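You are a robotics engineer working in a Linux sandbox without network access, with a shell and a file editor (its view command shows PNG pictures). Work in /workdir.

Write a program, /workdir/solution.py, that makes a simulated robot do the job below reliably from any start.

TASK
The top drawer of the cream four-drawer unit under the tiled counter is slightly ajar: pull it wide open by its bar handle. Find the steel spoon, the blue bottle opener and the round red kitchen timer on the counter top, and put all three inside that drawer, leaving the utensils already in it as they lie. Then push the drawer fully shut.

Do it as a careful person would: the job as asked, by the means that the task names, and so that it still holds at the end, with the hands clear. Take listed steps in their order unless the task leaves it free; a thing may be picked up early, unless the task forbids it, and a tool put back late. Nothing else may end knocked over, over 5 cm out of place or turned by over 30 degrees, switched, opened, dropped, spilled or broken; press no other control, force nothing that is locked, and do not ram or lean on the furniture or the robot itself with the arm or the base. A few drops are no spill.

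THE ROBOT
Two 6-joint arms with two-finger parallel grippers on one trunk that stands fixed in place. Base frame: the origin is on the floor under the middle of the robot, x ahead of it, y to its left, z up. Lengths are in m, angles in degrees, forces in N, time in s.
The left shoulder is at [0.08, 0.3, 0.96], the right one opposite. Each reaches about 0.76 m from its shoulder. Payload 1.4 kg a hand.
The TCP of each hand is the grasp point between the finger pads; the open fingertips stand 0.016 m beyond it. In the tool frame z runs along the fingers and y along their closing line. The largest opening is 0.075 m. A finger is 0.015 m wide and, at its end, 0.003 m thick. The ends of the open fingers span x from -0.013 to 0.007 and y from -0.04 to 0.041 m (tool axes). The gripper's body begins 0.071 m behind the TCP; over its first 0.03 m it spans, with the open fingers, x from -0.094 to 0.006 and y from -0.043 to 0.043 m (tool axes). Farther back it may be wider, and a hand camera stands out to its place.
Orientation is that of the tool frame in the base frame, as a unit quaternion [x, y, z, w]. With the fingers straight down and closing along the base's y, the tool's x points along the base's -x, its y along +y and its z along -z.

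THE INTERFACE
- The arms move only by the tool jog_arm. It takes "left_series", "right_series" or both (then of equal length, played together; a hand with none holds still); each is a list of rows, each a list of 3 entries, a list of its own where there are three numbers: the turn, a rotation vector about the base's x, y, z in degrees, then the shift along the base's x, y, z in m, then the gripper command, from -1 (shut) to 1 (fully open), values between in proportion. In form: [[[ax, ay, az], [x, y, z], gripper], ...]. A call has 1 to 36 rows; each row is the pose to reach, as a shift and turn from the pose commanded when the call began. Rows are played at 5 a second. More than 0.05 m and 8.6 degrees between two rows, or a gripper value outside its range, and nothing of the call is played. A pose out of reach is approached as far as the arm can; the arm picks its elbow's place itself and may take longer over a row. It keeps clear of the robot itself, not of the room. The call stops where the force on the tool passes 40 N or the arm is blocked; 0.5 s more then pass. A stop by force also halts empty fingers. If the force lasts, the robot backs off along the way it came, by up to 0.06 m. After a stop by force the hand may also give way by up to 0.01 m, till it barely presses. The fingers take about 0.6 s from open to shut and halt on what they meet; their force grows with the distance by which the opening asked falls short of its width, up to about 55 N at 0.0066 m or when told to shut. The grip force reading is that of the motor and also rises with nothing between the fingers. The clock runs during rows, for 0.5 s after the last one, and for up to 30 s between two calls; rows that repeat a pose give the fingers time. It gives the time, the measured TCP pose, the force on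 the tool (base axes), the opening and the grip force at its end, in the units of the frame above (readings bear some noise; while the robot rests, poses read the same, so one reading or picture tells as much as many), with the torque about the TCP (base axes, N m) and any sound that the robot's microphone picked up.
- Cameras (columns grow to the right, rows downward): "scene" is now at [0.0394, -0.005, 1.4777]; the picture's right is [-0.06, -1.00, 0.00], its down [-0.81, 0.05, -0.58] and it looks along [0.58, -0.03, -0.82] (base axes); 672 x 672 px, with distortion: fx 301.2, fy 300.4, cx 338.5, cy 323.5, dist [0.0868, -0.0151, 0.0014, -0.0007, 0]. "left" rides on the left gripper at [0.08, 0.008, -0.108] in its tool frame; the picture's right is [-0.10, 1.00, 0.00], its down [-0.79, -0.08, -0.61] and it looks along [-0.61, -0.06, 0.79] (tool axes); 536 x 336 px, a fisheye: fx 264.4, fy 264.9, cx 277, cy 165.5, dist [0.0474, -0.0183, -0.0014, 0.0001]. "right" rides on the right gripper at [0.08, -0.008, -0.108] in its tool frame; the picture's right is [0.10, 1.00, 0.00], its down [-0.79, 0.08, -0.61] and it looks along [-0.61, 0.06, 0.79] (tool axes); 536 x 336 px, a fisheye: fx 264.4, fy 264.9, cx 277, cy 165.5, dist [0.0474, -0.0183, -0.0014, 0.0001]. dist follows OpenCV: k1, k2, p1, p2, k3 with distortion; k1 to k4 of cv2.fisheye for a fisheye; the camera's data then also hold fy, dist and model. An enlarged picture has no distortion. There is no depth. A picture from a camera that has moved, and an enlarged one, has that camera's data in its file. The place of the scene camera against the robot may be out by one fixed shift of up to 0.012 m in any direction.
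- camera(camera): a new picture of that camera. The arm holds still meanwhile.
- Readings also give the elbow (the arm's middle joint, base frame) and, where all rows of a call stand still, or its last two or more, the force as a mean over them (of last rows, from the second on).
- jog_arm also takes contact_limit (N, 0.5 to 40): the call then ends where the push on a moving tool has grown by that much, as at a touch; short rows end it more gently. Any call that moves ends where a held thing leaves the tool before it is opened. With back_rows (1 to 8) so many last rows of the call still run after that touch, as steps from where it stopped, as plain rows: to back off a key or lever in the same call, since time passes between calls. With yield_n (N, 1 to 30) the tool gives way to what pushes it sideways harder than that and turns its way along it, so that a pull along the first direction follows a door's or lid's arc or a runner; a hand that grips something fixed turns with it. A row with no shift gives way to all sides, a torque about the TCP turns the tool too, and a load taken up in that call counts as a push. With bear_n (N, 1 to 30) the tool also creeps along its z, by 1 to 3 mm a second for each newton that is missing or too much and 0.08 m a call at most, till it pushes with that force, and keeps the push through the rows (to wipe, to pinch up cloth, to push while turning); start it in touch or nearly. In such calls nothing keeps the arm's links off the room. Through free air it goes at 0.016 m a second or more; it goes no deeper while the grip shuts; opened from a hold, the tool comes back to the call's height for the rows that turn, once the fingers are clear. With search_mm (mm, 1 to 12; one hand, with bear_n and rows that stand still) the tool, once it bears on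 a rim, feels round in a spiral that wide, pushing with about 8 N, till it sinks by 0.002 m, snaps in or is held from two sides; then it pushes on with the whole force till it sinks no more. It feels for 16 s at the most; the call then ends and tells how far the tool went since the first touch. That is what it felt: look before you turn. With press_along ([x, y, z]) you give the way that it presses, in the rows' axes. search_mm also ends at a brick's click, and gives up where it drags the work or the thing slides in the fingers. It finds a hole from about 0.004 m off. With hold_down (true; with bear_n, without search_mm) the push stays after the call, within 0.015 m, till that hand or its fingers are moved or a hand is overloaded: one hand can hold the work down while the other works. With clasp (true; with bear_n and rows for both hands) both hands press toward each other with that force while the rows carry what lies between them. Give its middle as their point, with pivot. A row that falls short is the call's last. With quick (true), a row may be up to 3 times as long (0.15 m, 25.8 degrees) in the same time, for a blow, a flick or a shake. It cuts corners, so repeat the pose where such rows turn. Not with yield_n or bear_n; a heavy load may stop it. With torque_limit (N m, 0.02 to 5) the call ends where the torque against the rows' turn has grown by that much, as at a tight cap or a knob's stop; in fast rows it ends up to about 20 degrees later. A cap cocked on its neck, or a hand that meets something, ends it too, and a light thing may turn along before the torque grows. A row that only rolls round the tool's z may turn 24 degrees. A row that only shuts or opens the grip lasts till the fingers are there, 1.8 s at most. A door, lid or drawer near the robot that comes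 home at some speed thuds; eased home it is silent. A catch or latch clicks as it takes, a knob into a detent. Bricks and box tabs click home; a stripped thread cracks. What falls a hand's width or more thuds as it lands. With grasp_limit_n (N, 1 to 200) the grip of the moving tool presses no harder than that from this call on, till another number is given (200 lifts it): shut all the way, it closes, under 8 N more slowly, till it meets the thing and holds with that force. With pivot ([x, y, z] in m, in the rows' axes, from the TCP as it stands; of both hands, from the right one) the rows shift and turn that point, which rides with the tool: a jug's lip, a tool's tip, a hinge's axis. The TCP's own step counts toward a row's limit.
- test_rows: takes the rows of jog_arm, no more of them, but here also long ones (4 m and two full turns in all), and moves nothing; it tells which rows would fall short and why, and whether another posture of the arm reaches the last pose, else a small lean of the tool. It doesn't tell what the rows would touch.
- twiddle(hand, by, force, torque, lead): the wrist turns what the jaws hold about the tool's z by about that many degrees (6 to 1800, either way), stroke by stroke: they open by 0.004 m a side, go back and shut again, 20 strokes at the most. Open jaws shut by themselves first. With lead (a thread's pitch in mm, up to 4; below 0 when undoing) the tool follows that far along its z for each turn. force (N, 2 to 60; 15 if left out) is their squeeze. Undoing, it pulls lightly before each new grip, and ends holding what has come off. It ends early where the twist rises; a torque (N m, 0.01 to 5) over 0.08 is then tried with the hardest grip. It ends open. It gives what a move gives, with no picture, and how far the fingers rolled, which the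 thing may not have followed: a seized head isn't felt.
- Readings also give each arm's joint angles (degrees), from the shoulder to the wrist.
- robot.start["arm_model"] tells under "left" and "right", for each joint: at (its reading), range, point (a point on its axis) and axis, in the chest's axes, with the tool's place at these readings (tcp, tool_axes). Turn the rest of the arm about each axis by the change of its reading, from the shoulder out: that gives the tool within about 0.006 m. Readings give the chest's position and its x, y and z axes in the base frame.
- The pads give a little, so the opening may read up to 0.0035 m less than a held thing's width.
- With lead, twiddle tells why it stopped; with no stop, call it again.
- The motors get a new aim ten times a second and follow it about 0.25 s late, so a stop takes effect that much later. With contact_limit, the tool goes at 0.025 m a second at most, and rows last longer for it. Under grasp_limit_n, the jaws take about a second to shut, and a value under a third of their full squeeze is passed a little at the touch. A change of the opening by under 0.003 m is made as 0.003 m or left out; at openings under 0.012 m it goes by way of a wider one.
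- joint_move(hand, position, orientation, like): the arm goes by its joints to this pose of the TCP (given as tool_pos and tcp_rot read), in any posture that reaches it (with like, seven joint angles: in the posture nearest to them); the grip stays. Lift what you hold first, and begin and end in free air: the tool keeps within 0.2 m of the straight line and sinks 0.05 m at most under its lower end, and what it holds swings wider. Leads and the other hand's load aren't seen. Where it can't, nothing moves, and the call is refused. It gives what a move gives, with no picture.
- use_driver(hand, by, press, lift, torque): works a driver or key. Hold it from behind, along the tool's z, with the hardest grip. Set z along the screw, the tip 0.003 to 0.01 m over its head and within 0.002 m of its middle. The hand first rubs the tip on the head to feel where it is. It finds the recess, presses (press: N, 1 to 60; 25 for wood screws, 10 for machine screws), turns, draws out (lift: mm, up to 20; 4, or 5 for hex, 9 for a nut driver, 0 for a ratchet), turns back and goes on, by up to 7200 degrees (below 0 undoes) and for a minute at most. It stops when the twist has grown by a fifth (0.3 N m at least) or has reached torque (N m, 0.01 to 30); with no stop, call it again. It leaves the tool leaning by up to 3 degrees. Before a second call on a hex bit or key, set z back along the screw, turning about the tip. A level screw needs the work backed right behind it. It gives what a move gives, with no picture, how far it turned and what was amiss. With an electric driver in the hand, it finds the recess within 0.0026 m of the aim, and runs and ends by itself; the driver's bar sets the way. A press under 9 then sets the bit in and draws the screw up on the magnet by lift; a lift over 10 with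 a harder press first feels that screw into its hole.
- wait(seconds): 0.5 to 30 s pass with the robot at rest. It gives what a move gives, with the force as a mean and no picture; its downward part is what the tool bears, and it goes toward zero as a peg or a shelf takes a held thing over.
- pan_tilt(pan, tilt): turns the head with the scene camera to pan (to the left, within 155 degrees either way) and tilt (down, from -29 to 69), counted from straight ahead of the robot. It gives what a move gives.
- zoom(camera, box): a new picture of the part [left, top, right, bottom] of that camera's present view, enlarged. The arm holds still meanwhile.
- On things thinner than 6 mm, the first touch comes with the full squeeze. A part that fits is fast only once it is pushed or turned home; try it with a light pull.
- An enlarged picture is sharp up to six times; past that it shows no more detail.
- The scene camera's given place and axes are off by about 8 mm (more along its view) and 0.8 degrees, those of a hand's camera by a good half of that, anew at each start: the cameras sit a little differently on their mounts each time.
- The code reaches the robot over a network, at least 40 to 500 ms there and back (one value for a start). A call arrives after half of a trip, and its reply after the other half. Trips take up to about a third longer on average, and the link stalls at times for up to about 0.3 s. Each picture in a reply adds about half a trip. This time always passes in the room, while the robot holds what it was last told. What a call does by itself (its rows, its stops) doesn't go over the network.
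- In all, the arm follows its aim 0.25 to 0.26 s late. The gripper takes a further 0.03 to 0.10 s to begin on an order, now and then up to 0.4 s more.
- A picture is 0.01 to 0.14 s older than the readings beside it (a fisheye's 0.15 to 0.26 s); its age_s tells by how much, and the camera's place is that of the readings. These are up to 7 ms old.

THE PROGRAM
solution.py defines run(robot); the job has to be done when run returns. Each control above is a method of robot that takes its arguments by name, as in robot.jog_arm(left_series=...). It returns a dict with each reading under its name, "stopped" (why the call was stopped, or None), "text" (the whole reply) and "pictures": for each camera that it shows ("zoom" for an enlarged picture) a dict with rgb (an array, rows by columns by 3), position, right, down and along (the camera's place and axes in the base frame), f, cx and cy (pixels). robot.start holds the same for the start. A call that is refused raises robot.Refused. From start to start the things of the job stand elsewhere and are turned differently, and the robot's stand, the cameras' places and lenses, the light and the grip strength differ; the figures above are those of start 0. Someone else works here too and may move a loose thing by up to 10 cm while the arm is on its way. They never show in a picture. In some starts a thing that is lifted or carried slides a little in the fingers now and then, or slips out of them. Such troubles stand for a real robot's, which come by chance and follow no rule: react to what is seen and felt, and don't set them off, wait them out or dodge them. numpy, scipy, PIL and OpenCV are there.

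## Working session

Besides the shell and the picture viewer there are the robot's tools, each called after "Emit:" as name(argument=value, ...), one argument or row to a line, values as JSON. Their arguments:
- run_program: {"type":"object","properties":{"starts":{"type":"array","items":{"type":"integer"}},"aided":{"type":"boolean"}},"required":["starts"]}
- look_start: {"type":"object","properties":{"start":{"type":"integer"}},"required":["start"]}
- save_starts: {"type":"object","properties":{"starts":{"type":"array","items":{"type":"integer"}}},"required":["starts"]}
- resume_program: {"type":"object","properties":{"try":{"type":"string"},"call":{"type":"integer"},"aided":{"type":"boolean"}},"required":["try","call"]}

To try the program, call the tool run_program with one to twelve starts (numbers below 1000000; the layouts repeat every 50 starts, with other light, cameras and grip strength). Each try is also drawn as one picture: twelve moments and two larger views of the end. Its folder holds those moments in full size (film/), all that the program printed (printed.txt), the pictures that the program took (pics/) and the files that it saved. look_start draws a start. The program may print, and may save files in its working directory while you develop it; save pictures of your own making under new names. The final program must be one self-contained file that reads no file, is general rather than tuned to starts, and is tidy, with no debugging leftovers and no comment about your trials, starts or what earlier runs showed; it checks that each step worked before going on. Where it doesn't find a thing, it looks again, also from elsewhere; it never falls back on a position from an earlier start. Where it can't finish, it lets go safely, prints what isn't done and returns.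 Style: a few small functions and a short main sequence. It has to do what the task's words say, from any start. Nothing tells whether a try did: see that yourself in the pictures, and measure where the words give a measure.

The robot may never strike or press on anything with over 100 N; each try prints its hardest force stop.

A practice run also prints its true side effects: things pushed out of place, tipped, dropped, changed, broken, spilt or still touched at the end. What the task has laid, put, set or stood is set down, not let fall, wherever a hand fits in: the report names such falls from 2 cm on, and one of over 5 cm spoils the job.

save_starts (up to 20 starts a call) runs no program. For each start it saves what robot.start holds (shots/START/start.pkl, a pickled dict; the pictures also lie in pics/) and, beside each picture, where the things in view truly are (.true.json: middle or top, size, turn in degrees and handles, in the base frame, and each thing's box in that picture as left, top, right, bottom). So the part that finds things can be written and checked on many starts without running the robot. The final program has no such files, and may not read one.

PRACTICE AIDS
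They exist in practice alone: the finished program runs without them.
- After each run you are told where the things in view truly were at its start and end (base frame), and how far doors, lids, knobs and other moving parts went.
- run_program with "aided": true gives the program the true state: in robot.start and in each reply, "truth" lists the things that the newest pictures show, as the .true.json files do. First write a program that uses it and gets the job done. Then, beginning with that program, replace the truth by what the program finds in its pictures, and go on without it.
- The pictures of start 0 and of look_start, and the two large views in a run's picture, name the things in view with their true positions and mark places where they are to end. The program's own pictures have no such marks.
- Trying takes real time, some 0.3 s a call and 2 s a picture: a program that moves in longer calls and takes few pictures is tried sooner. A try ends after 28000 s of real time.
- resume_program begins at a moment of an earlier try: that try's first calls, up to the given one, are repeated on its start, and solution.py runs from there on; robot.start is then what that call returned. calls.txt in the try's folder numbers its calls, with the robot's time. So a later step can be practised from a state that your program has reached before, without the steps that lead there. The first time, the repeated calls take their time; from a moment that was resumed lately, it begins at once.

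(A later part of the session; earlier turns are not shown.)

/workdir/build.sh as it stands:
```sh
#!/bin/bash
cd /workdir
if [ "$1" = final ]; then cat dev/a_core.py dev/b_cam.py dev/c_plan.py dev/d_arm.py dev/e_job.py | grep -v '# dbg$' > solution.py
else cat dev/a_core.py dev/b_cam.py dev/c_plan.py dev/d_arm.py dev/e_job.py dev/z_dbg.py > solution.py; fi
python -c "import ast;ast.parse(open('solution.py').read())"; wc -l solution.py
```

```bash
cd /workdir; cat dev/c_plan.py dev/d_arm.py
```

```text
# ---------------------------------------------------------------- planning

@dataclass
class Grasp:
    yaw: float
    tilt: float
    lean: float
    offset: np.ndarray  # from the thing's place to the TCP
    clear: float
    score: float
    far: bool  # a last resort, with small margins

    @property
    def R(self):
        return orient(self.yaw, self.tilt, self.lean)


@dataclass
class Move:
    thing: Thing
    grasp: Grasp
    goal: Thing
    p: np.ndarray  # the tool's pose that sets the thing on its goal
    R: np.ndarray
    score: float


def hover_gaps(kind):
    """How far short of a grip the hand stops to look."""
    return (0.085, 0.06) if kind is TIMER else (0.065, 0.04)


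def timer_grips(far):
    """Hand angles and offsets for a grip on the timer, and what speaks against each."""
    yaw, tilt, lean, height, short = grid(
        degrees(-180, 175, 5), degrees(40, 74, 2) if far else degrees(0, 48, 4), degrees(-6, 6, 6),
        np.arange(TIMER.grip_height, 0.061 if far else 0.043, 0.006), np.arange(0, 0.041, 0.008) if far else [0])
    cost = 0.4 * (height - TIMER.grip_height) + 0.6 * np.maximum(height - 0.042, 0) + 3 * short + 0.03 * np.abs(lean)
    beyond = 0.009 * np.sin(tilt) - short  # a tilted hand reaches past the middle, to have it well within the pads
    return yaw, tilt, lean, height[:, None] * UP + beyond[:, None] * heading(yaw), cost


def handle_grips(thing, far):
    """Hand angles and offsets for a grip across a handle, tips on the counter, and what speaks against each."""
    kind, axis = thing.kind, heading(thing.yaw)
    skew, most = (degrees(-24, 24, 6), 55) if far else (degrees(-12, 12, 6), 35)
    yaw, tilt, lean, slide = grid(thing.yaw + np.r_[skew, skew + np.pi], degrees(-25, 55, 5), degrees(-most, most, 5),
                                  [-0.052, -0.035, -0.018, 0, 0.016] if far else [-0.016, -0.006, 0.006])
    R = orient(yaw, tilt, lean)
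    along, height = R[..., 2], tip_drop(R, kind.width + 0.01)
    offset = along * ((height - kind.grip_height) / along[:, 2])[:, None]
    offset += (slide - (offset + 0.012 * along) @ axis)[:, None] * axis
    offset[:, 2] = tip_drop(R, kind.opening)
    cost = 0.04 * lean ** 2 + 0.04 * np.abs(np.sin(yaw - thing.yaw)) + 0.3 * np.abs(slide + 0.006)
    return yaw, tilt, lean, offset, cost


def plan_grasps(kitchen, arm, thing, far):
    """The ways to grip a thing where it lies, best first; if far, also by its near end and at the arm's full length."""
    kind = thing.kind
    yaw, tilt, lean, offset, cost = timer_grips(far) if kind is TIMER else handle_grips(thing, far)
    R = orient(yaw, tilt, lean)
    q, spare = arm.solve(thing.at + offset - np.reshape([0, *hover_gaps(kind)], (-1, 1, 1)) * R[..., 2], R)
    spare = spare.min(0)
    ok = np.flatnonzero(spare > (-0.012 if far else 0.002))
    clear = kitchen.clearance(arm, q[:, ok], hand_balls(kind.opening), ignore=kind).min(0)
    score = (np.minimum(clear, 0.015) + np.minimum(spare[ok], 0.015) + 2.5 * far * np.minimum(spare[ok], 0.012)
             - cost[ok] - 0.012 * (tilt[ok] - 0.15) ** 2)
    return [Grasp(yaw[i], tilt[i], lean[i], offset[i], c, s, far)
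            for s, c, i in sorted(zip(score, clear, ok), reverse=True) if c > (-0.002 if far else 0.003)]


def room_at(kitchen, kind, at, yaw):
    """The room that a thing would have about it at each of these places, all in the drawer or all on the counter."""
    room = np.ones(len(at))
    for along, _, radius in kind.balls:
        part = at + along * heading(yaw)
        u, v, z = kitchen.local(part).T
        gaps = ([u, CLUTTER - 0.02 - u, v + 0.58] if z[0] > RIM
                else [kitchen.free_floor(part), u - kitchen.bar_u - FRONT, SIDE - np.abs(v), -u])
        for other in kitchen.things.values():
            if other.kind is not kind and abs(other.at[2] - z[0]) < 0.05:
                allowed = 0.006 * (other.kind in WANTED)
                gaps += [np.linalg.norm((part - ball[:3])[:, :2], axis=1) - ball[3] + allowed for ball in other.balls()]
        room = np.minimum(room, np.min(gaps, 0) - radius)
    return room


def plan_goals(kitchen, arm, thing, grasp, level):
    """Moves to well-spread free places on the drawer's floor, or near by on the counter, best first."""
    kind = thing.kind
    flip = np.pi * (np.cos(grasp.yaw - thing.yaw) < 0)
    patch = ((np.arange(kitchen.bar_u + FRONT + 0.02, 0, 0.008), np.arange(0.02 - SIDE, SIDE, 0.008)) if level == FLOOR
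             else (np.arange(0.055, 0.2, 0.02), np.arange(-0.5, -0.15, 0.02)))
    u, v, yaw = grid(*patch, kitchen.yaw + degrees(0, 350, 10))
    at = kitchen.point(u, v, level)
    room = room_at(kitchen, kind, at, yaw)
    tilts, leans = (degrees(-5, 5, 5), [0.0]) if kind is TIMER else (degrees(-10, 10, 10), degrees(-24, 24, 12))
    slack = 0.004 * grasp.far
    elsewhere = (np.linalg.norm(at - thing.at, axis=1) > 0.1) | (level == COUNTER)
    i, tilt, lean = grid(np.flatnonzero(elsewhere & (room > 0.005 - slack)), tilts * (1 + grasp.far), leans)
    R = orient(yaw[i] + flip, grasp.tilt + tilt, grasp.lean + lean)
    p = at[i] + R @ (grasp.R.T @ (grasp.offset - kind.grip_height * UP)) + kind.grip_height * UP
    p[:, 2] = np.maximum(p[:, 2], level + tip_drop(R, kind.width))
    q, spare = arm.solve(np.stack([p, p + 0.09 * UP]), R)
    spare = spare.min(0)
    score = (np.minimum(room[i], 0.022) + 0.5 * np.minimum(spare, 0.012)
             - 0.03 * np.abs(tilt) - 0.008 * np.abs(lean) - 0.02 * (grasp.lean + lean) ** 2
             - 0.1 * (level == COUNTER) * np.abs(np.linalg.norm(at[i] - arm.mount, axis=1) - 0.5))
    ok = np.flatnonzero(spare > 0.002)
    ok = ok[np.argsort(-score[ok])[:15000]]
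    clear = kitchen.clearance(arm, q[:, ok], hand_balls(min(kind.width + 0.014, WIDEST)), ignore=kind).min(0)
    score[ok] += 1.5 * np.minimum(clear, 0.018)
    ok = ok[clear > min(grasp.clear - 0.001, 0.003 - slack)]
    ok = ok[np.argsort(-score[ok])]
    cells = np.stack([u / 0.02, v / 0.03, (yaw % np.pi) / 0.3 * (kind is not TIMER)], -1)[i[ok]].round()
    return [Move(thing, grasp, Thing(kind, at[i[n]], yaw[i[n]]), p[n], R[n], score[n] + grasp.score)
            for n in ok[np.sort(np.unique(cells, axis=0, return_index=True)[1])]]


def list_moves(kitchen, arm, thing, level, far):
    """The best moves for a thing, from several grasps that differ."""
    tried, moves = [], []
    for grasp in plan_grasps(kitchen, arm, thing, far):
        key = np.array([np.cos(grasp.yaw - thing.yaw) * (thing.kind is not TIMER), grasp.tilt, grasp.lean])
        if len(tried) < 8 and len(moves) < 300 and all(np.abs(key - other).max() > 0.15 for other in tried):
            tried.append(key)
            moves += plan_goals(kitchen, arm, thing, grasp, level)[:80]
    return sorted(moves, key=lambda move: -move.score)[:150]


def list_options(kitchen, arm, thing, tries):
    """Moves into the drawer with a good grip; else with a poor one, at first to a better place on the counter."""
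    first, second = (COUNTER, FLOOR) if kitchen.on_counter(thing.kind) and tries < 2 else (FLOOR, COUNTER)
    return (list_moves(kitchen, arm, thing, FLOOR, False) or list_moves(kitchen, arm, thing, first, True)
            or list_moves(kitchen, arm, thing, second, True))


def urgency(move):
    """Things that lie free go first, and before all those that are to be fetched nearer."""
    fetch = move.goal.at[2] > RIM and move.grasp.clear > 0.015
    return min(move.grasp.clear, 0.01) + 0.002 * WANTED.index(move.thing.kind) + 0.01 * (2 * fetch - move.grasp.far)


def plan_move(kitchen, arm, things, tries):
    """The move to make next, chosen so that the other things find room too; None if there is none."""
    options = [moves for moves in (list_options(kitchen, arm, thing, tries[thing.kind]) for thing in things) if moves]
    if not options:
        return None
    picks = np.ix_(*(range(len(moves)) for moves in options))
    balls = [np.array([move.goal.balls() for move in moves]) for moves in options]
    total = sum(np.array([move.score for move in moves])[pick] for moves, pick in zip(options, picks))
    for i, j in combinations(range(len(options)), 2):
        a, b = balls[i][:, None, :, None], balls[j][None, :, None, :]
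        gap = (np.linalg.norm(a[..., :2] - b[..., :2], axis=-1) - a[..., 3] - b[..., 3]).min((2, 3))
        total = total + (np.minimum(gap, 0.018) + 3 * np.minimum(gap, 0))[picks[i], picks[j]]
    chosen = [moves[n] for moves, n in zip(options, np.unravel_index(total.argmax(), total.shape))]
    note('packing', chosen)  # dbg
    return max(chosen, key=urgency)


def plan_view(kitchen, arm, target, tilt):
    """Joint angles at which the hand, tilted about so far, has its camera on target; None if there are none."""
    yaw, tilts, gap = grid(degrees(-120, 120, 10), tilt + degrees(-10, 10, 10), np.arange(0.14, 0.33, 0.03))
    R = orient(yaw, tilts, 0)
    q, spare = arm.solve(target - gap[:, None] * R[..., 2], R)
    ok = np.flatnonzero(spare > 0.012)
    ok = ok[kitchen.clearance(arm, q[ok], hand_balls(WIDEST, tips=True)) > 0.05]
    cost = gap + 0.2 * np.abs(tilts - tilt) + 0.05 * np.abs(q[:, 4:]).sum(1)
    return q[ok[cost[ok].argmin()]] if len(ok) else None


def plan_slide(kitchen, arm, widest):
    """A grip on the bar that the arm can keep from ajar to widest, as a function from extensions to poses, or None."""
    side, along, tilt, first, last = (a[:, None] for a in grid(
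        [-1, 1], [-0.04, 0, 0.04], degrees(-30, 30, 10), degrees(45, 80, 7), degrees(-10, 60, 5)))

    def pose(out, i=slice(None)):
        lean = first[i] + (last[i] - first[i]) * np.clip(out / widest, 0, 1)
        zero = np.zeros_like(lean)
        R = orient((kitchen.yaw + side[i] * np.pi / 2 + zero).ravel(), (tilt[i] + zero).ravel(),
                   (-side[i] * lean).ravel()).reshape(*lean.shape, 3, 3)
        return kitchen.point(BAR_SHUT - out + zero, along[i] + zero, BAR + zero) + 0.004 * R[..., 2], R

    outs = np.linspace(AJAR - 0.01, widest, 9)
    q, spare = arm.solve(*pose(outs))
    clear = kitchen.clearance(arm, q, hand_balls(0.03), out=outs[:, None])
    spare, clear = spare.min(1), clear.min(1)
    score = (np.minimum(spare, 0.02) + np.minimum(clear, 0.025) - (spare < 0.003) - (clear < 0.012)
             - (0.008 * np.abs(tilt) + 0.005 * np.abs(first - last) + 0.05 * np.abs(along))[:, 0])
    best = score.argmax()
    return (lambda out: pose(np.atleast_1d(out), best)) if score[best] > -0.5 else None


def plan_opening(kitchen, arm):
    """The widest opening that the drawer's stop, the robot's stand and the arm's reach allow, and the grip for it."""
    corner = kitchen.point(BAR_SHUT + PANEL, np.array([-HALF, HALF]), 0)[:, 0].min()
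    for widest in np.arange(min(TRAVEL - 0.01, (corner - STAND) / kitchen.u[0]), 0.27, -0.01):
        slide = plan_slide(kitchen, arm, widest)
        if slide:
            return widest, slide
    raise Trouble("the arm cannot draw the drawer wide open from where the robot stands")


def plan_push(kitchen, arms, out):
    """The arm that best pushes the drawer's front to this extension with its fingertips, and its first and last pose."""
    side, along, height, tilt, lean = grid([-1, 1], [-0.22, -0.17, 0.17], [BAR, PANEL_TOP - 0.02],
                                           degrees(-40, 40, 10), degrees(1, 85, 7))
    R = orient(kitchen.yaw + side * np.pi / 2, tilt, -side * lean)
    last = kitchen.point(BAR_SHUT + PANEL + 0.005 - out, along, height) - 0.016 * R[..., 2]
    first = last - (kitchen.out - out + 0.035) * kitchen.u
    plans = []
    for arm in arms:
        q, spare = arm.solve(np.stack([first, last]), R)
        score = (np.minimum(spare.min(0), 0.04) - (spare.min(0) < -0.02) + 0.03 * (R[..., 2] @ kitchen.u)
                 + 2 * np.minimum(kitchen.clearance(arm, q[0], hand_balls(0)), 0.04)
                 + 2 * np.minimum(kitchen.clearance(arm, q[1], hand_balls(0), out=out), 0.02))
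        best = score.argmax()
        plans.append((score[best], arm, first[best], last[best], R[best]))
    return max(plans, key=lambda plan: plan[0])[1:]


def plan_route(kitchen, arm, start, goal, balls, held=None):
    """Joint angles to pass on the way. A held thing is kept level, low and over the counter or the drawer."""
    def cost(vias):
        ends = np.broadcast_to(np.stack([start, goal]), (len(vias), 2, 6))
        way = np.concatenate([ends[:, :1], vias, ends[:, 1:]], 1)
        q = way[:, :-1, None] + np.linspace(0.05, 1, 12)[:, None] * np.diff(way, axis=1)[:, :, None]
        clear = kitchen.clearance(arm, q, balls, ignore=held)
        p, R, _ = arm.forward(q)
        steps = np.linalg.norm(np.diff(p.reshape(len(p), -1, 3), axis=1, prepend=p[:, :1, 0]), axis=-1)
        each = 600 * np.maximum(0.035 - clear, 0) ** 2 + 40 * np.maximum(0.008 - clear, 0)
        if held:
            u, v, z = np.moveaxis(kitchen.local(p), -1, 0)
            beside = np.maximum(np.abs(v) - SIDE + 0.05, kitchen.bar_u + FRONT + 0.04 - u)
            each += 8 * np.clip(np.minimum(beside, 0.05 - u), 0, 0.1) + 1.5 * np.maximum(z - COUNTER, 0)
            each += 2 * np.linalg.norm(R[..., 2, :] - arm.forward(start)[1][2], axis=-1) ** 2
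        each = each.reshape(steps.shape) * (steps + 0.01) / 0.3
        return each.sum(1) + 0.03 * np.linalg.norm(np.diff(way, axis=1), axis=-1).sum(1), clear.min((1, 2))

    rng = np.random.default_rng(0)
    best = start + np.array([[0.25], [0.5], [0.75]]) * (goal - start)
    if not held and cost(best[None])[1][0] > 0.035:
        return [goal]
    for spread in np.geomspace(0.5, 0.05, 12):
        noise = rng.normal(size=(120, 3, 6)) * rng.integers(0, 2, (120, 3, 1)) + rng.normal(size=(120, 1, 6))
        vias = np.clip(best + spread * rng.uniform(0, 1, (120, 1, 1)) * noise, Q_LOW + 0.1, Q_HIGH - 0.02)
        vias[0] = best
        costs, clear = cost(vias)
        best = vias[costs.argmin()]
        clearest = clear[costs.argmin()]  # dbg
    note('route', arm.hand, held, clearest)  # dbg
    return [*best, goal]



# ---------------------------------------------------------------- moving

class Arm(Chain):
    """One arm of the robot. Its poses are true ones, as far as it is calibrated."""

    def __init__(self, robot, hand):
        super().__init__(MOUNT[hand])
        self.robot, self.hand, self.state = robot, hand, robot.start
        self.nominal = Chain(MOUNT[hand])
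        self.opening = WIDEST
        self.first = self.q
        self.folded = np.radians([0 if hand == "left" else -60, -40, 120, 70, 0, 0])
        self.lens_fit, self.lens_error = 0.1, np.zeros(3)

    @property
    def reading(self):
        turn = Rotation.from_quat(self.state[self.hand + "_tcp_rot"])
        return np.array(self.state[self.hand + "_tool_pos"]), turn.as_matrix()

    @property
    def q(self):
        return self.nominal.solve(*self.reading)[0]

    @property
    def p(self):
        return self.forward(self.q)[0]

    @property
    def R(self):
        return self.forward(self.q)[1]

    @property
    def width(self):
        return self.state[self.hand + "_width"]

    @property
    def force(self):
        return np.array(self.state[self.hand + "_contact_force"])

    def play(self, way, **limits):
        """Pass through these joint readings, one for each row; returns why it was stopped, or None."""
        way, start = np.array(way), self.q
        way += np.maximum(min(LEAST_BEND, start[2]) - way[:, 2:3], 0) * [0, -0.5, 1, -0.5, 0, 0]
        p, R, _ = self.nominal.forward(start)
        for first in range(0, len(way), 36):
            places, turns, _ = self.nominal.forward(way[first:first + 36])
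            rows = [[Rotation.from_matrix(turn @ R.T).as_rotvec(degrees=True).tolist(), (place - p).tolist(),
                     2 * self.opening / WIDEST - 1] for place, turn in zip(places, turns)]
            self.state = self.robot.jog_arm(**{self.hand + "_series": rows}, **limits)
            if self.state["stopped"]:
                return self.state["stopped"]
            p, R = places[-1], turns[-1]
        return None

    def line(self, p, R=None, step=0.025, **limits):
        turn = np.zeros(3) if R is None else Rotation.from_matrix(R @ self.R.T).as_rotvec()
        count = int(max(np.linalg.norm(p - self.p) / step, np.linalg.norm(turn) / 0.1)) + 1
        share = np.arange(1, count + 1)[:, None] / count
        way, _ = self.solve(self.p + share * (p - self.p), Rotation.from_rotvec(share * turn).as_matrix() @ self.R)
        return self.play(way, **limits)

    def settle(self, p, R, within=0.002):
        """Go to a pose close by, making up for the soft joints for as long as that brings it closer."""
        off = np.linalg.norm(p - self.p)
        for _ in range(4):
            if off < within or self.line(p, R):
                return
            before, off = off, np.linalg.norm(p - self.p)
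            if off > max(0.7 * before, 0.004):
                return

    def follow(self, way, step=0.035):
        """Swing through these joint readings; returns why it was stopped, or None."""
        way = np.array([self.q, *way])
        fine = np.concatenate([np.linspace(a, b, 200) for a, b in zip(way, way[1:])])
        p, R, _ = self.forward(fine)
        turns = Rotation.from_matrix(R[1:] @ np.swapaxes(R[:-1], 1, 2)).magnitude()
        rows = np.cumsum(np.maximum(np.linalg.norm(np.diff(p, axis=0), axis=1) / step, turns / 0.12))
        picks = np.searchsorted(rows, np.linspace(0, rows[-1], int(rows[-1]) + 2)[1:]) + 1
        return self.play(fine[np.minimum(picks, len(fine) - 1)])

    def travel(self, kitchen, goal):
        """Go round the furniture to these joint readings; after a stop, once more and slowly."""
        balls = hand_balls(self.opening, tips=True)
        if self.follow(plan_route(kitchen, self, self.q, goal, balls)):
            self.check(self.follow(plan_route(kitchen, self, self.q, goal, balls), step=0.012))

    def reach(self, kitchen, p, R):
        self.travel(kitchen, self.solve(p, R)[0])
        self.settle(p, R)

    def rest(self, kitchen):
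        self.travel(kitchen, self.folded)

    def fold(self):
        """From the starting pose: rise over the counter's height, then draw back out of the view."""
        self.check(self.line(self.p + [-0.01, 0, 0.07]))
        self.check(self.follow([np.r_[self.q[0], self.folded[1:]], self.folded]))

    def check(self, stopped):
        if stopped:
            raise Trouble(f"the {self.hand} arm was stopped: {stopped}")

    def grip(self, opening):
        self.opening = min(opening, WIDEST)
        self.play([self.q])

    def touch_down(self, lowest, force=3):
        """Let the tool creep down until it rests on something."""
        while self.p[2] > lowest:
            before = self.p[2]
            stopped = self.play([self.q] * 6, bear_n=force, press_along=[0, 0, -1])
            note('touch', self.p[2] - before, self.force)  # dbg
            if stopped or before - self.p[2] < 0.003:
                return

    def snap(self):
        """A picture from the hand's camera, in the tool frame. The open fingers in it tell how the camera sits."""
        self.play([self.q])
        p, R = self.reading
        pic = carried(self.robot.camera(camera=self.hand)["pictures"][self.hand], -p @ R, R.T)
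        if self.opening >= 0.05:
            fit, shift = find_fingers(pic, self.width)
            note('hand', self.hand, fit, shift)  # dbg
            if fit > self.lens_fit:
                self.lens_fit, self.lens_error = fit, shift
        return pic

    def posed(self, pic, q):
        """A picture that was snapped at these joint readings, in the base frame."""
        p, R, _ = self.forward(q)
        return carried(pic, p - R @ self.lens_error, R)

    def look(self):
        return self.posed(self.snap(), self.q)

    def learn(self, q, eyes, rays, points):
        """Fit the joints' offsets and the mount so that these lines of sight, in the tool frame, meet their points."""
        def misses(x):
            chain = Chain(self.nominal.mount + x[6:], x[:6])
            p, R, _ = chain.forward(q)
            off = np.cross(((points - p)[:, None] @ R)[:, 0] - eyes, rays)
            at_first = chain.forward(self.first)[0] - self.nominal.forward(self.first)[0]
            return np.r_[off.ravel() / 0.003, (x[:6] - USUAL_OFFSETS) / OFFSET_SPREAD, at_first / [0.015, 0.015, 0.003]]

        x = np.zeros(9)
        for loss in ("linear", "cauchy"):
            x = least_squares(misses, x, loss=loss, f_scale=2, x_scale=0.01).x
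        note('learn', len(q), np.degrees(x[:6]).round(1).tolist(), x[6:], 0.003 * np.linalg.norm(misses(x)[:-9].reshape(-1, 3), axis=1))  # dbg
        self.mount, self.offsets = self.nominal.mount + x[6:], x[:6]
```

```bash
cd /workdir; cat dev/e_job.py; cat dev/z_dbg.py
```

```text
# ---------------------------------------------------------------- looking

class Eye:
    """The scene camera, and what it has shown of the kitchen."""
    GAZES = (-8, 52), (-28, 48), (8, 58)

    def __init__(self, robot):
        self.robot, self.gaze, self.view, self.kitchen = robot, None, None, None
        self.bare_drawer = self.bare_counter = None  # pictures of what is there besides the wanted things

    def turn(self, gaze=GAZES[0]):
        if gaze != self.gaze:
            self.robot.pan_tilt(pan=gaze[0], tilt=gaze[1])
            self.gaze, self.view = gaze, self.robot.camera(camera="scene")["pictures"]["scene"]

    def gazes(self):
        """Turn the head to one direction after the other, for as long as the caller goes on looking."""
        for gaze in self.GAZES:
            self.turn(gaze)
            yield

    def picture(self, level, us, vs):
        return enlarge(self.robot, self.view, self.kitchen.point(*grid(us, vs, [level, COUNTER])))

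    def find_kitchen(self):
        for _ in self.gazes():
            self.kitchen = find_counter(self.view)
            if self.sees_drawer([AJAR]):
                return self.kitchen
        raise Trouble("the drawer was not found")

    def sees_drawer(self, outs):
        """Seek the drawer's front near these extensions, and note where it is."""
        kitchen = self.kitchen
        bar = find_bar(self.picture(FLOOR, [-TRAVEL, 0.02], [-0.3, 0.3]), kitchen, DRAWER, outs, 0.05)
        if bar is not None:
            kitchen.origin, kitchen.out = kitchen.point(0, bar[1], 0), BAR_SHUT - bar[0]
        return bar is not None

    def sees_bar(self):
        """Seek the bar of the drawer whose front is under the counter, and note how far it is out."""
        bar = find_bar(self.picture(COUNTER, [-0.14, 0.06], [-0.2, 0.2]), self.kitchen, HANDLE, [self.kitchen.out], 0.016)
        if bar is not None:
            self.kitchen.out = BAR_SHUT - bar[0]
        return bar is not None

    def find_drawer(self):
        """See how far the drawer is out: first about where it is thought to be, then all along its way."""
        out = self.kitchen.out
        if not (any(self.sees_bar() if out < 2 * AJAR else self.sees_drawer([out]) for _ in self.gazes())
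                or any(self.sees_drawer(np.arange(AJAR, TRAVEL, 0.07)) for _ in self.gazes())):
            raise Trouble("the drawer was not found again")

    def look_in_drawer(self, kinds):
        """Note where things of these kinds lie in the open drawer. Returns the picture."""
        kitchen = self.kitchen
        self.turn()
        pic, depth = self.picture(FLOOR, [kitchen.bar_u, 0], [-0.3, 0.3]), -kitchen.bar_u - FRONT
        for kind in kinds:
            bare = None if kind is CUP else self.bare_drawer
            if kind in kitchen.things:
                kitchen.enter(find_thing(pic, kitchen, kitchen.things[kind], (0.02, 0.02), bare, turn=12))
            else:
                guess = Thing(kind, kitchen.point(-depth / 2, 0, FLOOR), 0)
                kitchen.enter(find_thing(pic, kitchen, guess, (depth / 2, SIDE), bare))
        return pic

    def look_on_counter(self, kinds):
        """Note afresh where things of these kinds lie on the counter."""
        kitchen = self.kitchen
        kitchen.things = {kind: thing for kind, thing in kitchen.things.items() if kind not in kinds}
        depth = CLUTTER + (0.06 if self.bare_counter else 0)
        for _ in self.gazes():
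            for vs in ((-0.66, -0.04), (-0.3, 0.28)):
                pic = self.picture(COUNTER, [-0.02, 0.36], vs)
                for kind in kitchen.missing(kinds):
                    guess = Thing(kind, kitchen.point(depth / 2, np.mean(vs), COUNTER), 0)
                    kitchen.enter(find_thing(pic, kitchen, guess, (depth / 2, np.ptp(vs) / 2), self.bare_counter))
                if not kitchen.missing(kinds):
                    return

    def map_drawer(self):
        self.bare_drawer = self.look_in_drawer([CUP])
        self.kitchen.free = map_floor(self.bare_drawer, self.kitchen)

    def map_counter(self):
        self.turn()
        self.bare_counter = masked(self.picture(COUNTER, [-0.08, 0.42], [-0.72, 0.3]), self.kitchen.things.values())

    def confirms(self, kind):
        """Whether a thing that was let go in the drawer shows there or, being hidden, is gone from the counter."""
        kitchen, goal = self.kitchen, self.kitchen.things[kind]
        self.look_in_drawer([kind])
        if kitchen.things[kind] is goal:
            self.look_on_counter([kind])
            kitchen.things.setdefault(kind, goal)
        return not kitchen.on_counter(kind)


def look_by_hand(arm, kitchen, kinds):
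    """Search the counter for missing things from above, with the hand's camera."""
    for v in np.arange(-0.5, 0.1, 0.13):
        q = plan_view(kitchen, arm, kitchen.point(0.08, v, COUNTER), np.radians(40))
        if q is not None and kitchen.missing(kinds):
            arm.travel(kitchen, q)
            pic = arm.look()
            for kind in kitchen.missing(kinds):
                kitchen.enter(find_thing(pic, kitchen, Thing(kind, kitchen.point(0.15, v, COUNTER), 0), (0.12, 0.16)))
    arm.rest(kitchen)


def find_things(eye, arm, waiting, handled):
    """Look for things on the counter, in the drawer if they have been handled, and last with the hand's camera."""
    kitchen = eye.kitchen
    eye.look_on_counter(waiting)
    eye.look_in_drawer([CUP] + [kind for kind in handled if not kitchen.on_counter(kind)])
    if kitchen.missing(waiting):
        look_by_hand(arm, kitchen, waiting)
    if not eye.bare_counter:
        eye.map_counter()


def calibrate(arm, kitchen):
    """Learn where the hand truly is, from where its camera shows the things that the scene camera has found."""
    views, sightings = [], []
    for thing in kitchen.things.values():
        for tilt in np.radians([40, 15, -10] if thing.kind is CUP else [35]):
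            q = plan_view(kitchen, arm, thing.middle, tilt)
            if q is not None:
                arm.travel(kitchen, q)
                views.append((thing, arm.snap(), arm.q))
    arm.rest(kitchen)
    for thing, pic, q in views:
        pic, (p, R, _) = arm.posed(pic, q), arm.forward(q)
        fit, shift = locate(pic, thing.parts(), thing.middle, 0.06, thing.kind.colour)
        note('sight', thing.kind, fit, shift)  # dbg
        if fit > 0.2:
            eye = pic["position"]
            sightings.append((q, (eye - p) @ R, unit(thing.middle + shift - eye) @ R, thing.middle))
    if sightings:
        arm.learn(*map(np.array, zip(*sightings)))


# ---------------------------------------------------------------- the drawer

def take_bar(arm, kitchen, p, R):
    """Grip the drawer's bar, which is expected at tool pose p, R. Returns whether it is in the fingers."""
    across, along = R[:, 1], R[:, 2]
    bar = kitchen.point(kitchen.bar_u, 0, BAR)
    arm.opening = 0.05
    arm.reach(kitchen, p - 0.055 * along, R)
    for deeper in (0.004, 0.018, 0.032):
        fit, shift = locate(arm.look(), placed(HANDLE, bar, turned(kitchen.yaw)), bar, 0.035, pale)
        aim = p + (fit > 0.04) * (shift @ across) * across
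        arm.settle(aim - 0.04 * along, R)
        arm.line(aim + deeper * along, R, step=0.008)
        arm.grip(0)
        note('bar grip', fit, shift @ R, arm.width, (arm.p - p) @ R)  # dbg
        if 0.006 < arm.width < 0.018:
            return True
        arm.grip(0.05)
        arm.line(p - 0.055 * along, R)
    return False


def move_bar(arm, kitchen, slide, out):
    """Move the gripped bar towards this extension, gently at the last, and let go of it."""
    p, R = slide(np.linspace(kitchen.out, out, int(abs(out - kitchen.out) / 0.013) + 2))
    p += arm.p - p[0]
    way = arm.solve(p, R)[0][1:]
    if not arm.play(way[:-5]):
        arm.play(way[-5:], contact_limit=15)
    kitchen.out = out - (arm.p - p[-1]) @ kitchen.u
    note('slid', out, kitchen.out, arm.width, arm.force)  # dbg
    arm.grip(0.035)
    arm.line(arm.p - 0.045 * arm.R[:, 2])


def slide_drawer(eye, arm, slide, out):
    """Move the drawer by its bar and see where it has got to. Returns whether the bar could be gripped."""
    kitchen = eye.kitchen
    p, R = slide(kitchen.out)
    gripped = take_bar(arm, kitchen, p[0], R[0])
    if gripped:
        move_bar(arm, kitchen, slide, out)
    arm.rest(kitchen)
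    eye.find_drawer()
    return gripped


def open_drawer(eye, arm):
    """Pull the drawer wide open. Returns the grip that was used."""
    widest, slide = plan_opening(eye.kitchen, arm)
    for _ in range(3):
        slide_drawer(eye, arm, slide, widest)
        if eye.kitchen.out > widest - 0.05:
            return slide
    raise Trouble("the drawer did not come wide open")


def push_front(kitchen, arms, out):
    """Push the drawer's front with shut fingertips, gently, past this extension or until it gives no more."""
    arm, first, last, R = plan_push(kitchen, arms, out)
    arm.opening = 0
    arm.reach(kitchen, first, R)
    for limit in (18, 24, 24, 24, 24):
        before = arm.p
        stopped = arm.line(last + 0.04 * kitchen.u, R, step=0.005, contact_limit=limit)
        note('push', arm.hand, bool(stopped), (arm.p - last) @ kitchen.u, arm.force @ kitchen.u)  # dbg
        if not stopped or (arm.p - before) @ kitchen.u < 0.002:
            break
    arm.line(arm.p - 0.07 * kitchen.u, R)
    kitchen.out = max(out - 0.03, 0.02)
    arm.rest(kitchen)


def shut_drawer(eye, left, right, slide):
    """Slide the drawer in by its bar and push it home. Where the bar can't be gripped, push it in some way first."""
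    kitchen = eye.kitchen
    kitchen.free, kitchen.things = None, {}
    for _ in range(8):
        if kitchen.out < 2 * AJAR or not slide_drawer(eye, left, slide, AJAR):
            push_front(kitchen, (left, right), max(kitchen.out - 2 * AJAR, 0))
            eye.find_drawer()
            if kitchen.out < 0.014:
                return
    raise Trouble("the drawer did not go fully shut")


# ---------------------------------------------------------------- the things

def check_hold(arm, kind):
    if not 0.25 * kind.width < arm.width < kind.width + 0.02:
        raise Trouble(f"the {kind.name} is not in the fingers")


def aim(arm, kitchen, thing, p, R, trust):
    """Come up to the grip at tool pose p, R, looking at the thing. Returns the place for it as the hand sees it."""
    kind, way, shift = thing.kind, R[:, 2], np.zeros(3)
    depths, scale_weight = (np.arange(-0.018, 0.02, 0.006), 4) if kind is TIMER else ([0], 0)
    arm.travel(kitchen, arm.solve(p - hover_gaps(kind)[0] * way, R)[0])
    for gap, reach in zip(hover_gaps(kind), (0.04, 0.015)):
        arm.settle(p + shift - gap * way, R)
        pic = arm.look()
        fit, change = locate(pic, placed(thing.parts(), shift, np.eye(3)), thing.middle + shift, reach, kind.colour, depths)
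        ray = unit(thing.middle + shift + change - pic["position"])
        change -= ray * ((shift + change) * LEVEL_WEIGHTS @ ray) / (ray * LEVEL_WEIGHTS @ ray + scale_weight)
        note('hover', kind, fit, change @ R, pic, placed(thing.parts(), shift + change, np.eye(3)))  # dbg
        shift += change
        if fit < 0.6 * kind.fit * trust or np.linalg.norm(shift) > 0.028 / trust:
            raise Trouble(f"the {kind.name} is no longer where it was seen")
    return p + shift


def pick(arm, kitchen, move, trust):
    """Grip a thing and lift it a little."""
    kind, R = move.thing.kind, move.grasp.R
    arm.opening = kind.opening
    p = aim(arm, kitchen, move.thing, move.thing.at + move.grasp.offset, R, trust)
    if kind is TIMER:
        while arm.solve(p, R)[1] < -0.002:
            p -= 0.002 * unit((p - arm.mount) * [1, 1, 0])
        note('fetch2', np.linalg.norm((p - arm.mount)[:2]))  # dbg
        arm.check(arm.line(p, R, step=0.006, contact_limit=20))
        arm.settle(p, R)
    else:
        scoop = 0.012 * R[2, 1] * R[:, 1] * [1, 1, 0]  # a leaning hand lands short and slides its lower finger up to it
        arm.check(arm.line(p - scoop + 0.012 * UP, R, step=0.01))
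        arm.touch_down(p[2] - 0.02)
        arm.line(np.r_[(p + scoop)[:2], arm.p[2]], step=0.004)
        arm.grip(kind.width + 0.01)
        arm.touch_down(p[2] - 0.03)
    arm.grip(0)
    note('grip', kind, arm.width, (arm.p - p) @ R, arm.p[2] - p[2])  # dbg
    check_hold(arm, kind)
    lifted = arm.p + 0.02 * UP - 0.015 * R[:, 2]
    if not arm.line(lifted, R, step=0.012):
        arm.settle(lifted, R, within=0.01)
    note('lift', kind, arm.p - p, Rotation.from_matrix(arm.R @ R.T).as_rotvec(degrees=True).round(1).tolist())  # dbg
    check_hold(arm, kind)


def carry(arm, kitchen, move):
    """Bring the held thing to a place over its goal."""
    thing, grasp = move.thing, move.grasp
    held = thing.balls() - [*(thing.at + grasp.offset), 0]
    balls = np.r_[hand_balls(thing.kind.width), np.c_[held[:, :3] @ grasp.R, held[:, 3]]]
    for step in (0.025, 0.012):
        way = plan_route(kitchen, arm, arm.q, arm.solve(move.p + 0.07 * UP, move.R)[0], balls, thing.kind)
        stopped = arm.follow(way, step)
        check_hold(arm, thing.kind)
        if not stopped:
            break
    arm.check(stopped)
    arm.settle(move.p + 0.06 * UP, move.R)


def true_grasp(arm, move):
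    """The grasp as the hand's camera shows it: the timer may have slid in the fingers."""
    thing, grasp = move.thing, move.grasp
    pic, turn = arm.look(), arm.R @ grasp.R.T
    origin = arm.p - turn @ (thing.at + grasp.offset)
    parts = placed(thing.parts(), origin, turn)
    fit, shift = locate(pic, parts, origin + turn @ thing.middle, 0.025, red, np.arange(-0.015, 0.036, 0.005))
    note('hover', thing.kind, fit, shift @ arm.R, pic, placed(parts, shift, np.eye(3)))  # dbg
    slid = shift * (1 - 0.007 / max(np.linalg.norm(shift), 0.007))  # less what the camera may be out by
    return replace(grasp, offset=grasp.offset - (fit > 0.1) * slid @ turn)


def lower(arm, move):
    """Let the held thing down until it rests. Returns whether it has got down to its goal."""
    arm.settle(move.p + 0.025 * UP, move.R)
    check_hold(arm, move.thing.kind)
    arm.touch_down(move.p[2] - 0.03)
    note('put', move.thing.kind, arm.width, arm.p - move.p, move.goal)  # dbg
    return arm.p[2] - move.p[2] < 0.016


def put(arm, kitchen, move):
    """Set the held thing down on its goal or, where it does not get down there, on another."""
    blocked = []

    def choose(grasp):
        """The best goal for this grasp near the present one, off the blocked ones; failing that, on the counter."""
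        for level in (move.goal.at[2], COUNTER):
            moves = [other for other in plan_goals(kitchen, arm, move.thing, grasp, level)
                     if all(np.linalg.norm(other.goal.at - at) > 0.025 for at in blocked)]
            if moves:
                return max(moves, key=lambda other: other.score - 0.1 * np.linalg.norm(other.p - move.p))
        return move

    for attempts_left in (2, 1, 0):
        carry(arm, kitchen, move)
        if move.thing.kind is TIMER:
            move = choose(true_grasp(arm, move))
            carry(arm, kitchen, move)
        if lower(arm, move) or not attempts_left:
            break
        blocked.append(move.goal.at)
        arm.line(arm.p + 0.05 * UP, step=0.012)
        move = choose(move.grasp)
    kitchen.enter(move.goal)


def let_go(arm, kitchen):
    """Open the fingers a little, with anything in them set down first, and take the arm out of the view."""
    if arm.opening == 0 and arm.width > 0.0015:
        arm.touch_down(FLOOR - 0.01)
    across = arm.R[:, 1]
    arm.grip(max(arm.width + 0.014, arm.opening))
    arm.line(arm.p + 0.025 * unit(UP - across[2] * across), step=0.012)
    arm.line(arm.p + 0.06 * UP)
    arm.rest(kitchen)


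def make_move(arm, kitchen, move, trust):
    """Pick a thing up, set it down and clear the view. Returns whether it was set down in the drawer."""
    try:
        pick(arm, kitchen, move, trust)
        put(arm, kitchen, move)
        stowed = not kitchen.on_counter(move.thing.kind)
    except Trouble as trouble:
        print(f"Looking again, as {trouble}.")
        stowed = False
    let_go(arm, kitchen)
    return stowed


def stow_things(eye, arm, todo):
    """Put the things into the drawer one by one. One that falls in is picked up again and set down."""
    kitchen, waiting, tries = eye.kitchen, list(WANTED), dict.fromkeys(WANTED, 0)
    while waiting:
        find_things(eye, arm, waiting, [kind for kind in WANTED if tries[kind]])
        things = [kitchen.things[kind] for kind in waiting if kind in kitchen.things and tries[kind] < 7]
        move = plan_move(kitchen, arm, things, tries)
        note('state', arm, kitchen, move)  # dbg
        if not move:
            return
        kind = move.thing.kind
        if make_move(arm, kitchen, move, 0.75 ** tries[kind]) and eye.confirms(kind):
            note('check', eye, move)  # dbg
            waiting.remove(kind)
            todo.remove(f"set the {kind.name} down in the drawer")
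        tries[kind] += 1


def withdraw(arms, kitchen):
    """Let go of whatever the hands still hold, and take them out of the way as far as that goes."""
    for arm in arms:
        if kitchen and np.abs(arm.q - arm.folded).max() > 0.2:
            with suppress(Trouble, arm.robot.Refused):
                let_go(arm, kitchen)


def run(robot):
    eye, left, right = Eye(robot), Arm(robot, "left"), Arm(robot, "right")
    todo = ["open the drawer", *(f"set the {kind.name} down in the drawer" for kind in WANTED), "shut the drawer"]
    try:
        left.fold()
        right.fold()
        kitchen = eye.find_kitchen()
        slide = open_drawer(eye, left)
        todo.remove("open the drawer")
        eye.map_drawer()
        eye.look_on_counter(WANTED)
        calibrate(right, kitchen)
        stow_things(eye, right, todo)
        shut_drawer(eye, left, right, slide)
        todo.remove("shut the drawer")
    except (Trouble, robot.Refused) as trouble:
        print(f"Giving up, as {trouble}.")
        withdraw((left, right), eye.kitchen)
    if todo:
        print(f"Not done: {'; '.join(todo)}.")

import pickle,time
LOG=[]; LAST=[None]; CUR={}
class Spy:
    def __init__(s,robot): s._r=robot; s.start=robot.start; s.Refused=robot.Refused
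    def __getattr__(s,n):
        f=getattr(s._r,n)
        def g(**kw):
            r=f(**kw); CUR['n']=CUR.get('n',0)+1
            if r.get('stopped'): say('STOP',n,r['stopped'])
            if r.get('truth'): LAST[0]=r['truth']
            if n in('zoom','camera'):
                for c,p in r['pictures'].items(): LOG.append(dict(tag=c,pic=p,truth=LAST[0],n=CUR['n']))
            return r
        return g
OUT=[]
def fmt(a):
    if isinstance(a,Kind): return a.name[:5]
    if isinstance(a,np.ndarray): return str((a*(1e3 if np.abs(a).max()<1.0 else 1)).round().astype(int).tolist()).replace(' ','')
    if isinstance(a,(float,np.floating)): return f'{a:.3f}'
    if isinstance(a,Thing): return f'({fmt(a.at)} y{np.degrees(a.yaw)%360:.0f})'
    return str(a)[:90]
def say(*a): OUT.append(f"{CUR.get('n',0)} "+' '.join(fmt(x) for x in a))
def seen(kind,fit,thing,pic):
    LOG[-1].setdefault('draw',[]).append((pic,thing.parts(),fit)); say('seen',kind,fit,thing)
def note(tag,*a):
    if tag=='hover': LOG[-1].setdefault('draw',[]).append((a[3],a[4],a[1])); LOG[-1]['kind']=a[0].name; a=a[:3]
    if tag=='packing': a=[f"{m.thing.kind.name[:5]} t{np.degrees(m.grasp.tilt):.0f} l{np.degrees(m.grasp.lean):.0f} c{m.grasp.clear*1e3:.0f} {fmt(m.goal)}" for m in a[0]]
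    if tag=='state':
        arm,k,m=a; CUR['kind']=m and m.thing.kind
        pickle.dump(dict(mount=arm.mount,offsets=arm.offsets,lens=(arm.lens_fit,arm.lens_error),k=(k.origin,k.yaw,k.out,k.free),things=[(t.kind.name,t.at,t.yaw) for t in k.things.values()]),open(f"state{CUR['n']}.pkl",'wb'))
        if not m or m.goal.at[2]<RIM: return
        tag,a='fetch',(m.thing.kind,np.degrees([m.grasp.tilt,m.grasp.lean]),m.grasp.offset,m.grasp.clear,m.goal)
    if tag=='route' and not a[1] and a[2]>0.02: return
    if tag=='check':
        k=a[0].kitchen; g=CUR['goal']; t=k.things[g.kind]
        a=(g.kind,(k.local(g.at)-[k.bar_u,0,0])[:2],(k.local(t.at)-k.local(g.at))[:2],round((np.degrees(t.yaw-g.yaw)+180)%360-180))
    if tag=='put': CUR['goal']=a[3]
    say(tag,*a)
_run=run
def run(robot):
    try: _run(Spy(robot))
    finally:
        pickle.dump(LOG,open('log.pkl','wb')); open('notes.txt','w').write('\n'.join(OUT)+'\n')
```

```bash
cd /workdir; cat runs/045_start153/printed.txt; sed -n 1,200p runs/045_start153/notes.txt | cut -c1-200 | grep -v seen | tail -42; sed -n '136,146p;178,188p' runs/045_start153/calls.txt | cut -c1-260
```

```text
106 touch -0.000 [8,3,5]
109 touch -0.003 [3,0,4]
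110 touch -0.000 [4,1,7]
111 grip bottl 0.019 [2,2,7] -0.007
113 lift bottl [-1,4,27] [0.2, 0.4, 0.0]
113 route right bottl 0.012
120 touch -0.011 [2,2,2]
121 touch -0.010 [1,0,2]
122 touch -0.004 [-5,-4,6]
123 touch -0.000 [-2,-3,6]
123 put bottl 0.019 [3,4,-2] ([393,102,754] y95)
124 touch 0.000 [1,0,6]
129 check bottl [148,-179] [-7,0] -6
131 packing timer t40 l0 c27 ([462,170,754] y45)
135 hand right 0.222 [-2,4,-3]
135 hover timer 0.500 [-2,-1,7]
139 hand right 0.236 [-3,4,-3]
139 hover timer 0.416 [-3,0,4]
139 fetch2 0.615
141 STOP jog_arm stopped in row 1 (right hand): the force on the tool passed its limit at 40 N (the reading
142 grip timer 0.061 [3,-1,4] -0.006
144 lift timer [-14,0,23] [0.1, 1.3, -0.2]
144 route right timer 0.018
149 hover timer 0.319 [-23,2,7]
149 route right timer 0.031
156 touch -0.013 [800,100,600]
157 touch -0.008 [1,0,2]
158 touch -0.001 [3,4,1]
158 put timer 0.061 [5,7,-2] ([467,175,754] y45)
159 touch -0.001 [-3,-3,3]
162 route right None 0.020
164 check timer [148,-75] [0,-1] -45
168 hand left 0.259 [1,-1,-1]
171 bar grip 0.157 [12,-2,6] 0.013 [0,-4,3]
173 STOP jog_arm stopped in row 5 (left hand): the force on the tool changed by as much as was asked; the c
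173 slid 0.050 0.053 0.012 [8,-3,-2]
177 bar 0.638 [-50,-2,789]
182 STOP jog_arm stopped in row 22 (left hand): the force on the tool changed by as much as was asked; the 
182 push left True 0.004 -6.078
183 STOP jog_arm stopped in row 2 (left hand): the force on the tool passed its limit at 40 N (the readings
183 push left True 0.003 -4.596
186 bar 0.541 [6,-1,789]
136 248.5 s jog_arm
137 249.5 s jog_arm
138 250.5 s jog_arm
139 250.8 s camera
140 254.7 s jog_arm
141 255.9 s jog_arm
142 257.7 s jog_arm
143 259.1 s jog_arm
144 260.3 s jog_arm
145 267.3 s jog_arm
146 268.5 s jog_arm
178 333.2 s jog_arm
179 334.2 s jog_arm
180 335.2 s jog_arm
181 336.1 s jog_arm
182 341.2 s jog_arm
183 342.5 s jog_arm
184 343.9 s jog_arm
185 349.2 s jog_arm
186 349.4 s zoom
```

```bash
cd /workdir; cat runs/045_start202/printed.txt; cat runs/045_start202/notes.txt | cut -c1-200 | grep -v seen | awk '$1>=110 && $1<=175'; sed -n '126,140p' runs/045_start202/calls.txt | cut -c1-260
```

```text
Looking again, as the timer is not in the fingers.
110 touch -0.001 [-5,-7,5]
115 check spoon [108,93] [3,10] -2
117 packing timer t44 l0 c27 ([400,104,754] y70) bottl t55 l20 c6 ([351,9,754] y100)
123 hand right 0.254 [1,-2,-4]
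123 hover timer 0.525 [-1,-2,7]
127 hand right 0.266 [1,-2,-4]
127 hover timer 0.458 [-5,-1,4]
127 fetch2 0.636
130 grip timer 0.060 [-1,0,0] 0.000
132 lift timer [-10,-2,30] [0.0, 0.5, 0.1]
132 route right timer 0.023
133 STOP jog_arm stopped in row 4 (right hand): the force on the tool passed its limit at 40 N (the reading
133 route right timer 0.024
141 packing timer t44 l0 c27 ([400,104,754] y70) bottl t55 l30 c0 ([715,-311,900] y330)
148 hand right 0.267 [1,-1,-2]
148 hover timer 0.472 [-4,-3,11]
152 hand right 0.270 [1,-1,-2]
152 hover timer 0.410 [-1,1,0]
152 fetch2 0.621
156 grip timer 0.060 [3,0,4] -0.005
158 lift timer [-6,-5,29] [0.1, -0.2, -0.0]
158 route right timer 0.022
162 hover timer 0.293 [-10,2,-2]
162 route right timer 0.032
166 touch -0.017 [-1,0,1]
167 touch -0.011 [-3,-2,3]
168 touch 0.000 [-3,-3,4]
168 put timer 0.060 [3,5,-3] ([400,104,754] y70)
169 touch 0.000 [-2,-2,5]
174 check timer [156,-67] [1,-2] -70
126 249.3 s jog_arm
127 249.6 s camera
128 253.8 s jog_arm
129 254.9 s jog_arm
130 256.7 s jog_arm
131 258.2 s jog_arm
132 259.7 s jog_arm
133 262.8 s jog_arm
134 272.2 s jog_arm
135 273.7 s jog_arm
136 275.8 s jog_arm
137 277.2 s jog_arm
138 278.7 s jog_arm
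139 284.3 s jog_arm
140 284.6 s zoom
```

```bash
cd /workdir; ls runs/045_start202 runs/045_start202/film runs/045_start202/pics | head -80; sed -n '130,135p' runs/045_start202/calls.txt; grep -n "133 STOP" runs/045_start202/notes.txt
```

```text
runs/045_start202:
calls.txt
film
film.png
log.pkl
notes.txt
pics
printed.txt
solution.py
state117.pkl
state141.pkl
state176.pkl
state47.pkl
state81.pkl

runs/045_start202/film:
00_0s.png
01_24s.png
02_42s.png
03_66s.png
04_105s.png
05_134s.png
06_161s.png
07_205s.png
08_257s.png
09_327s.png
10_392s.png
11_473s.png

runs/045_start202/pics:
000_left.json
000_left.png
000_right.json
000_right.png
000_scene.json
000_scene.png
007_scene.json
007_scene.png
008_zoom.json
008_zoom.png
013_left.json
013_left.png
029_zoom.json
029_zoom.png
030_zoom.json
030_zoom.png
031_zoom.json
031_zoom.png
036_right.json
036_right.png
039_right.json
039_right.png
044_right.json
044_right.png
048_right.json
048_right.png
051_right.json
051_right.png
055_right.json
055_right.png
058_zoom.json
058_zoom.png
059_zoom.json
059_zoom.png
060_zoom.json
060_zoom.png
065_right.json
065_right.png
070_right.json
070_right.png
083_right.json
083_right.png
100_zoom.json
100_zoom.png
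101_zoom.json
101_zoom.png
107_right.json
107_right.png
113_right.json
113_right.png
130 256.7 s jog_arm
131 258.2 s jog_arm
132 259.7 s jog_arm
133 262.8 s jog_arm
134 272.2 s jog_arm
135 273.7 s jog_arm
77:133 STOP jog_arm stopped in row 4 (right hand): the force on the tool passed its limit at 40 N (the reading
```

```bash
cd /workdir; ./build.sh
```

```text
1379 solution.py
```

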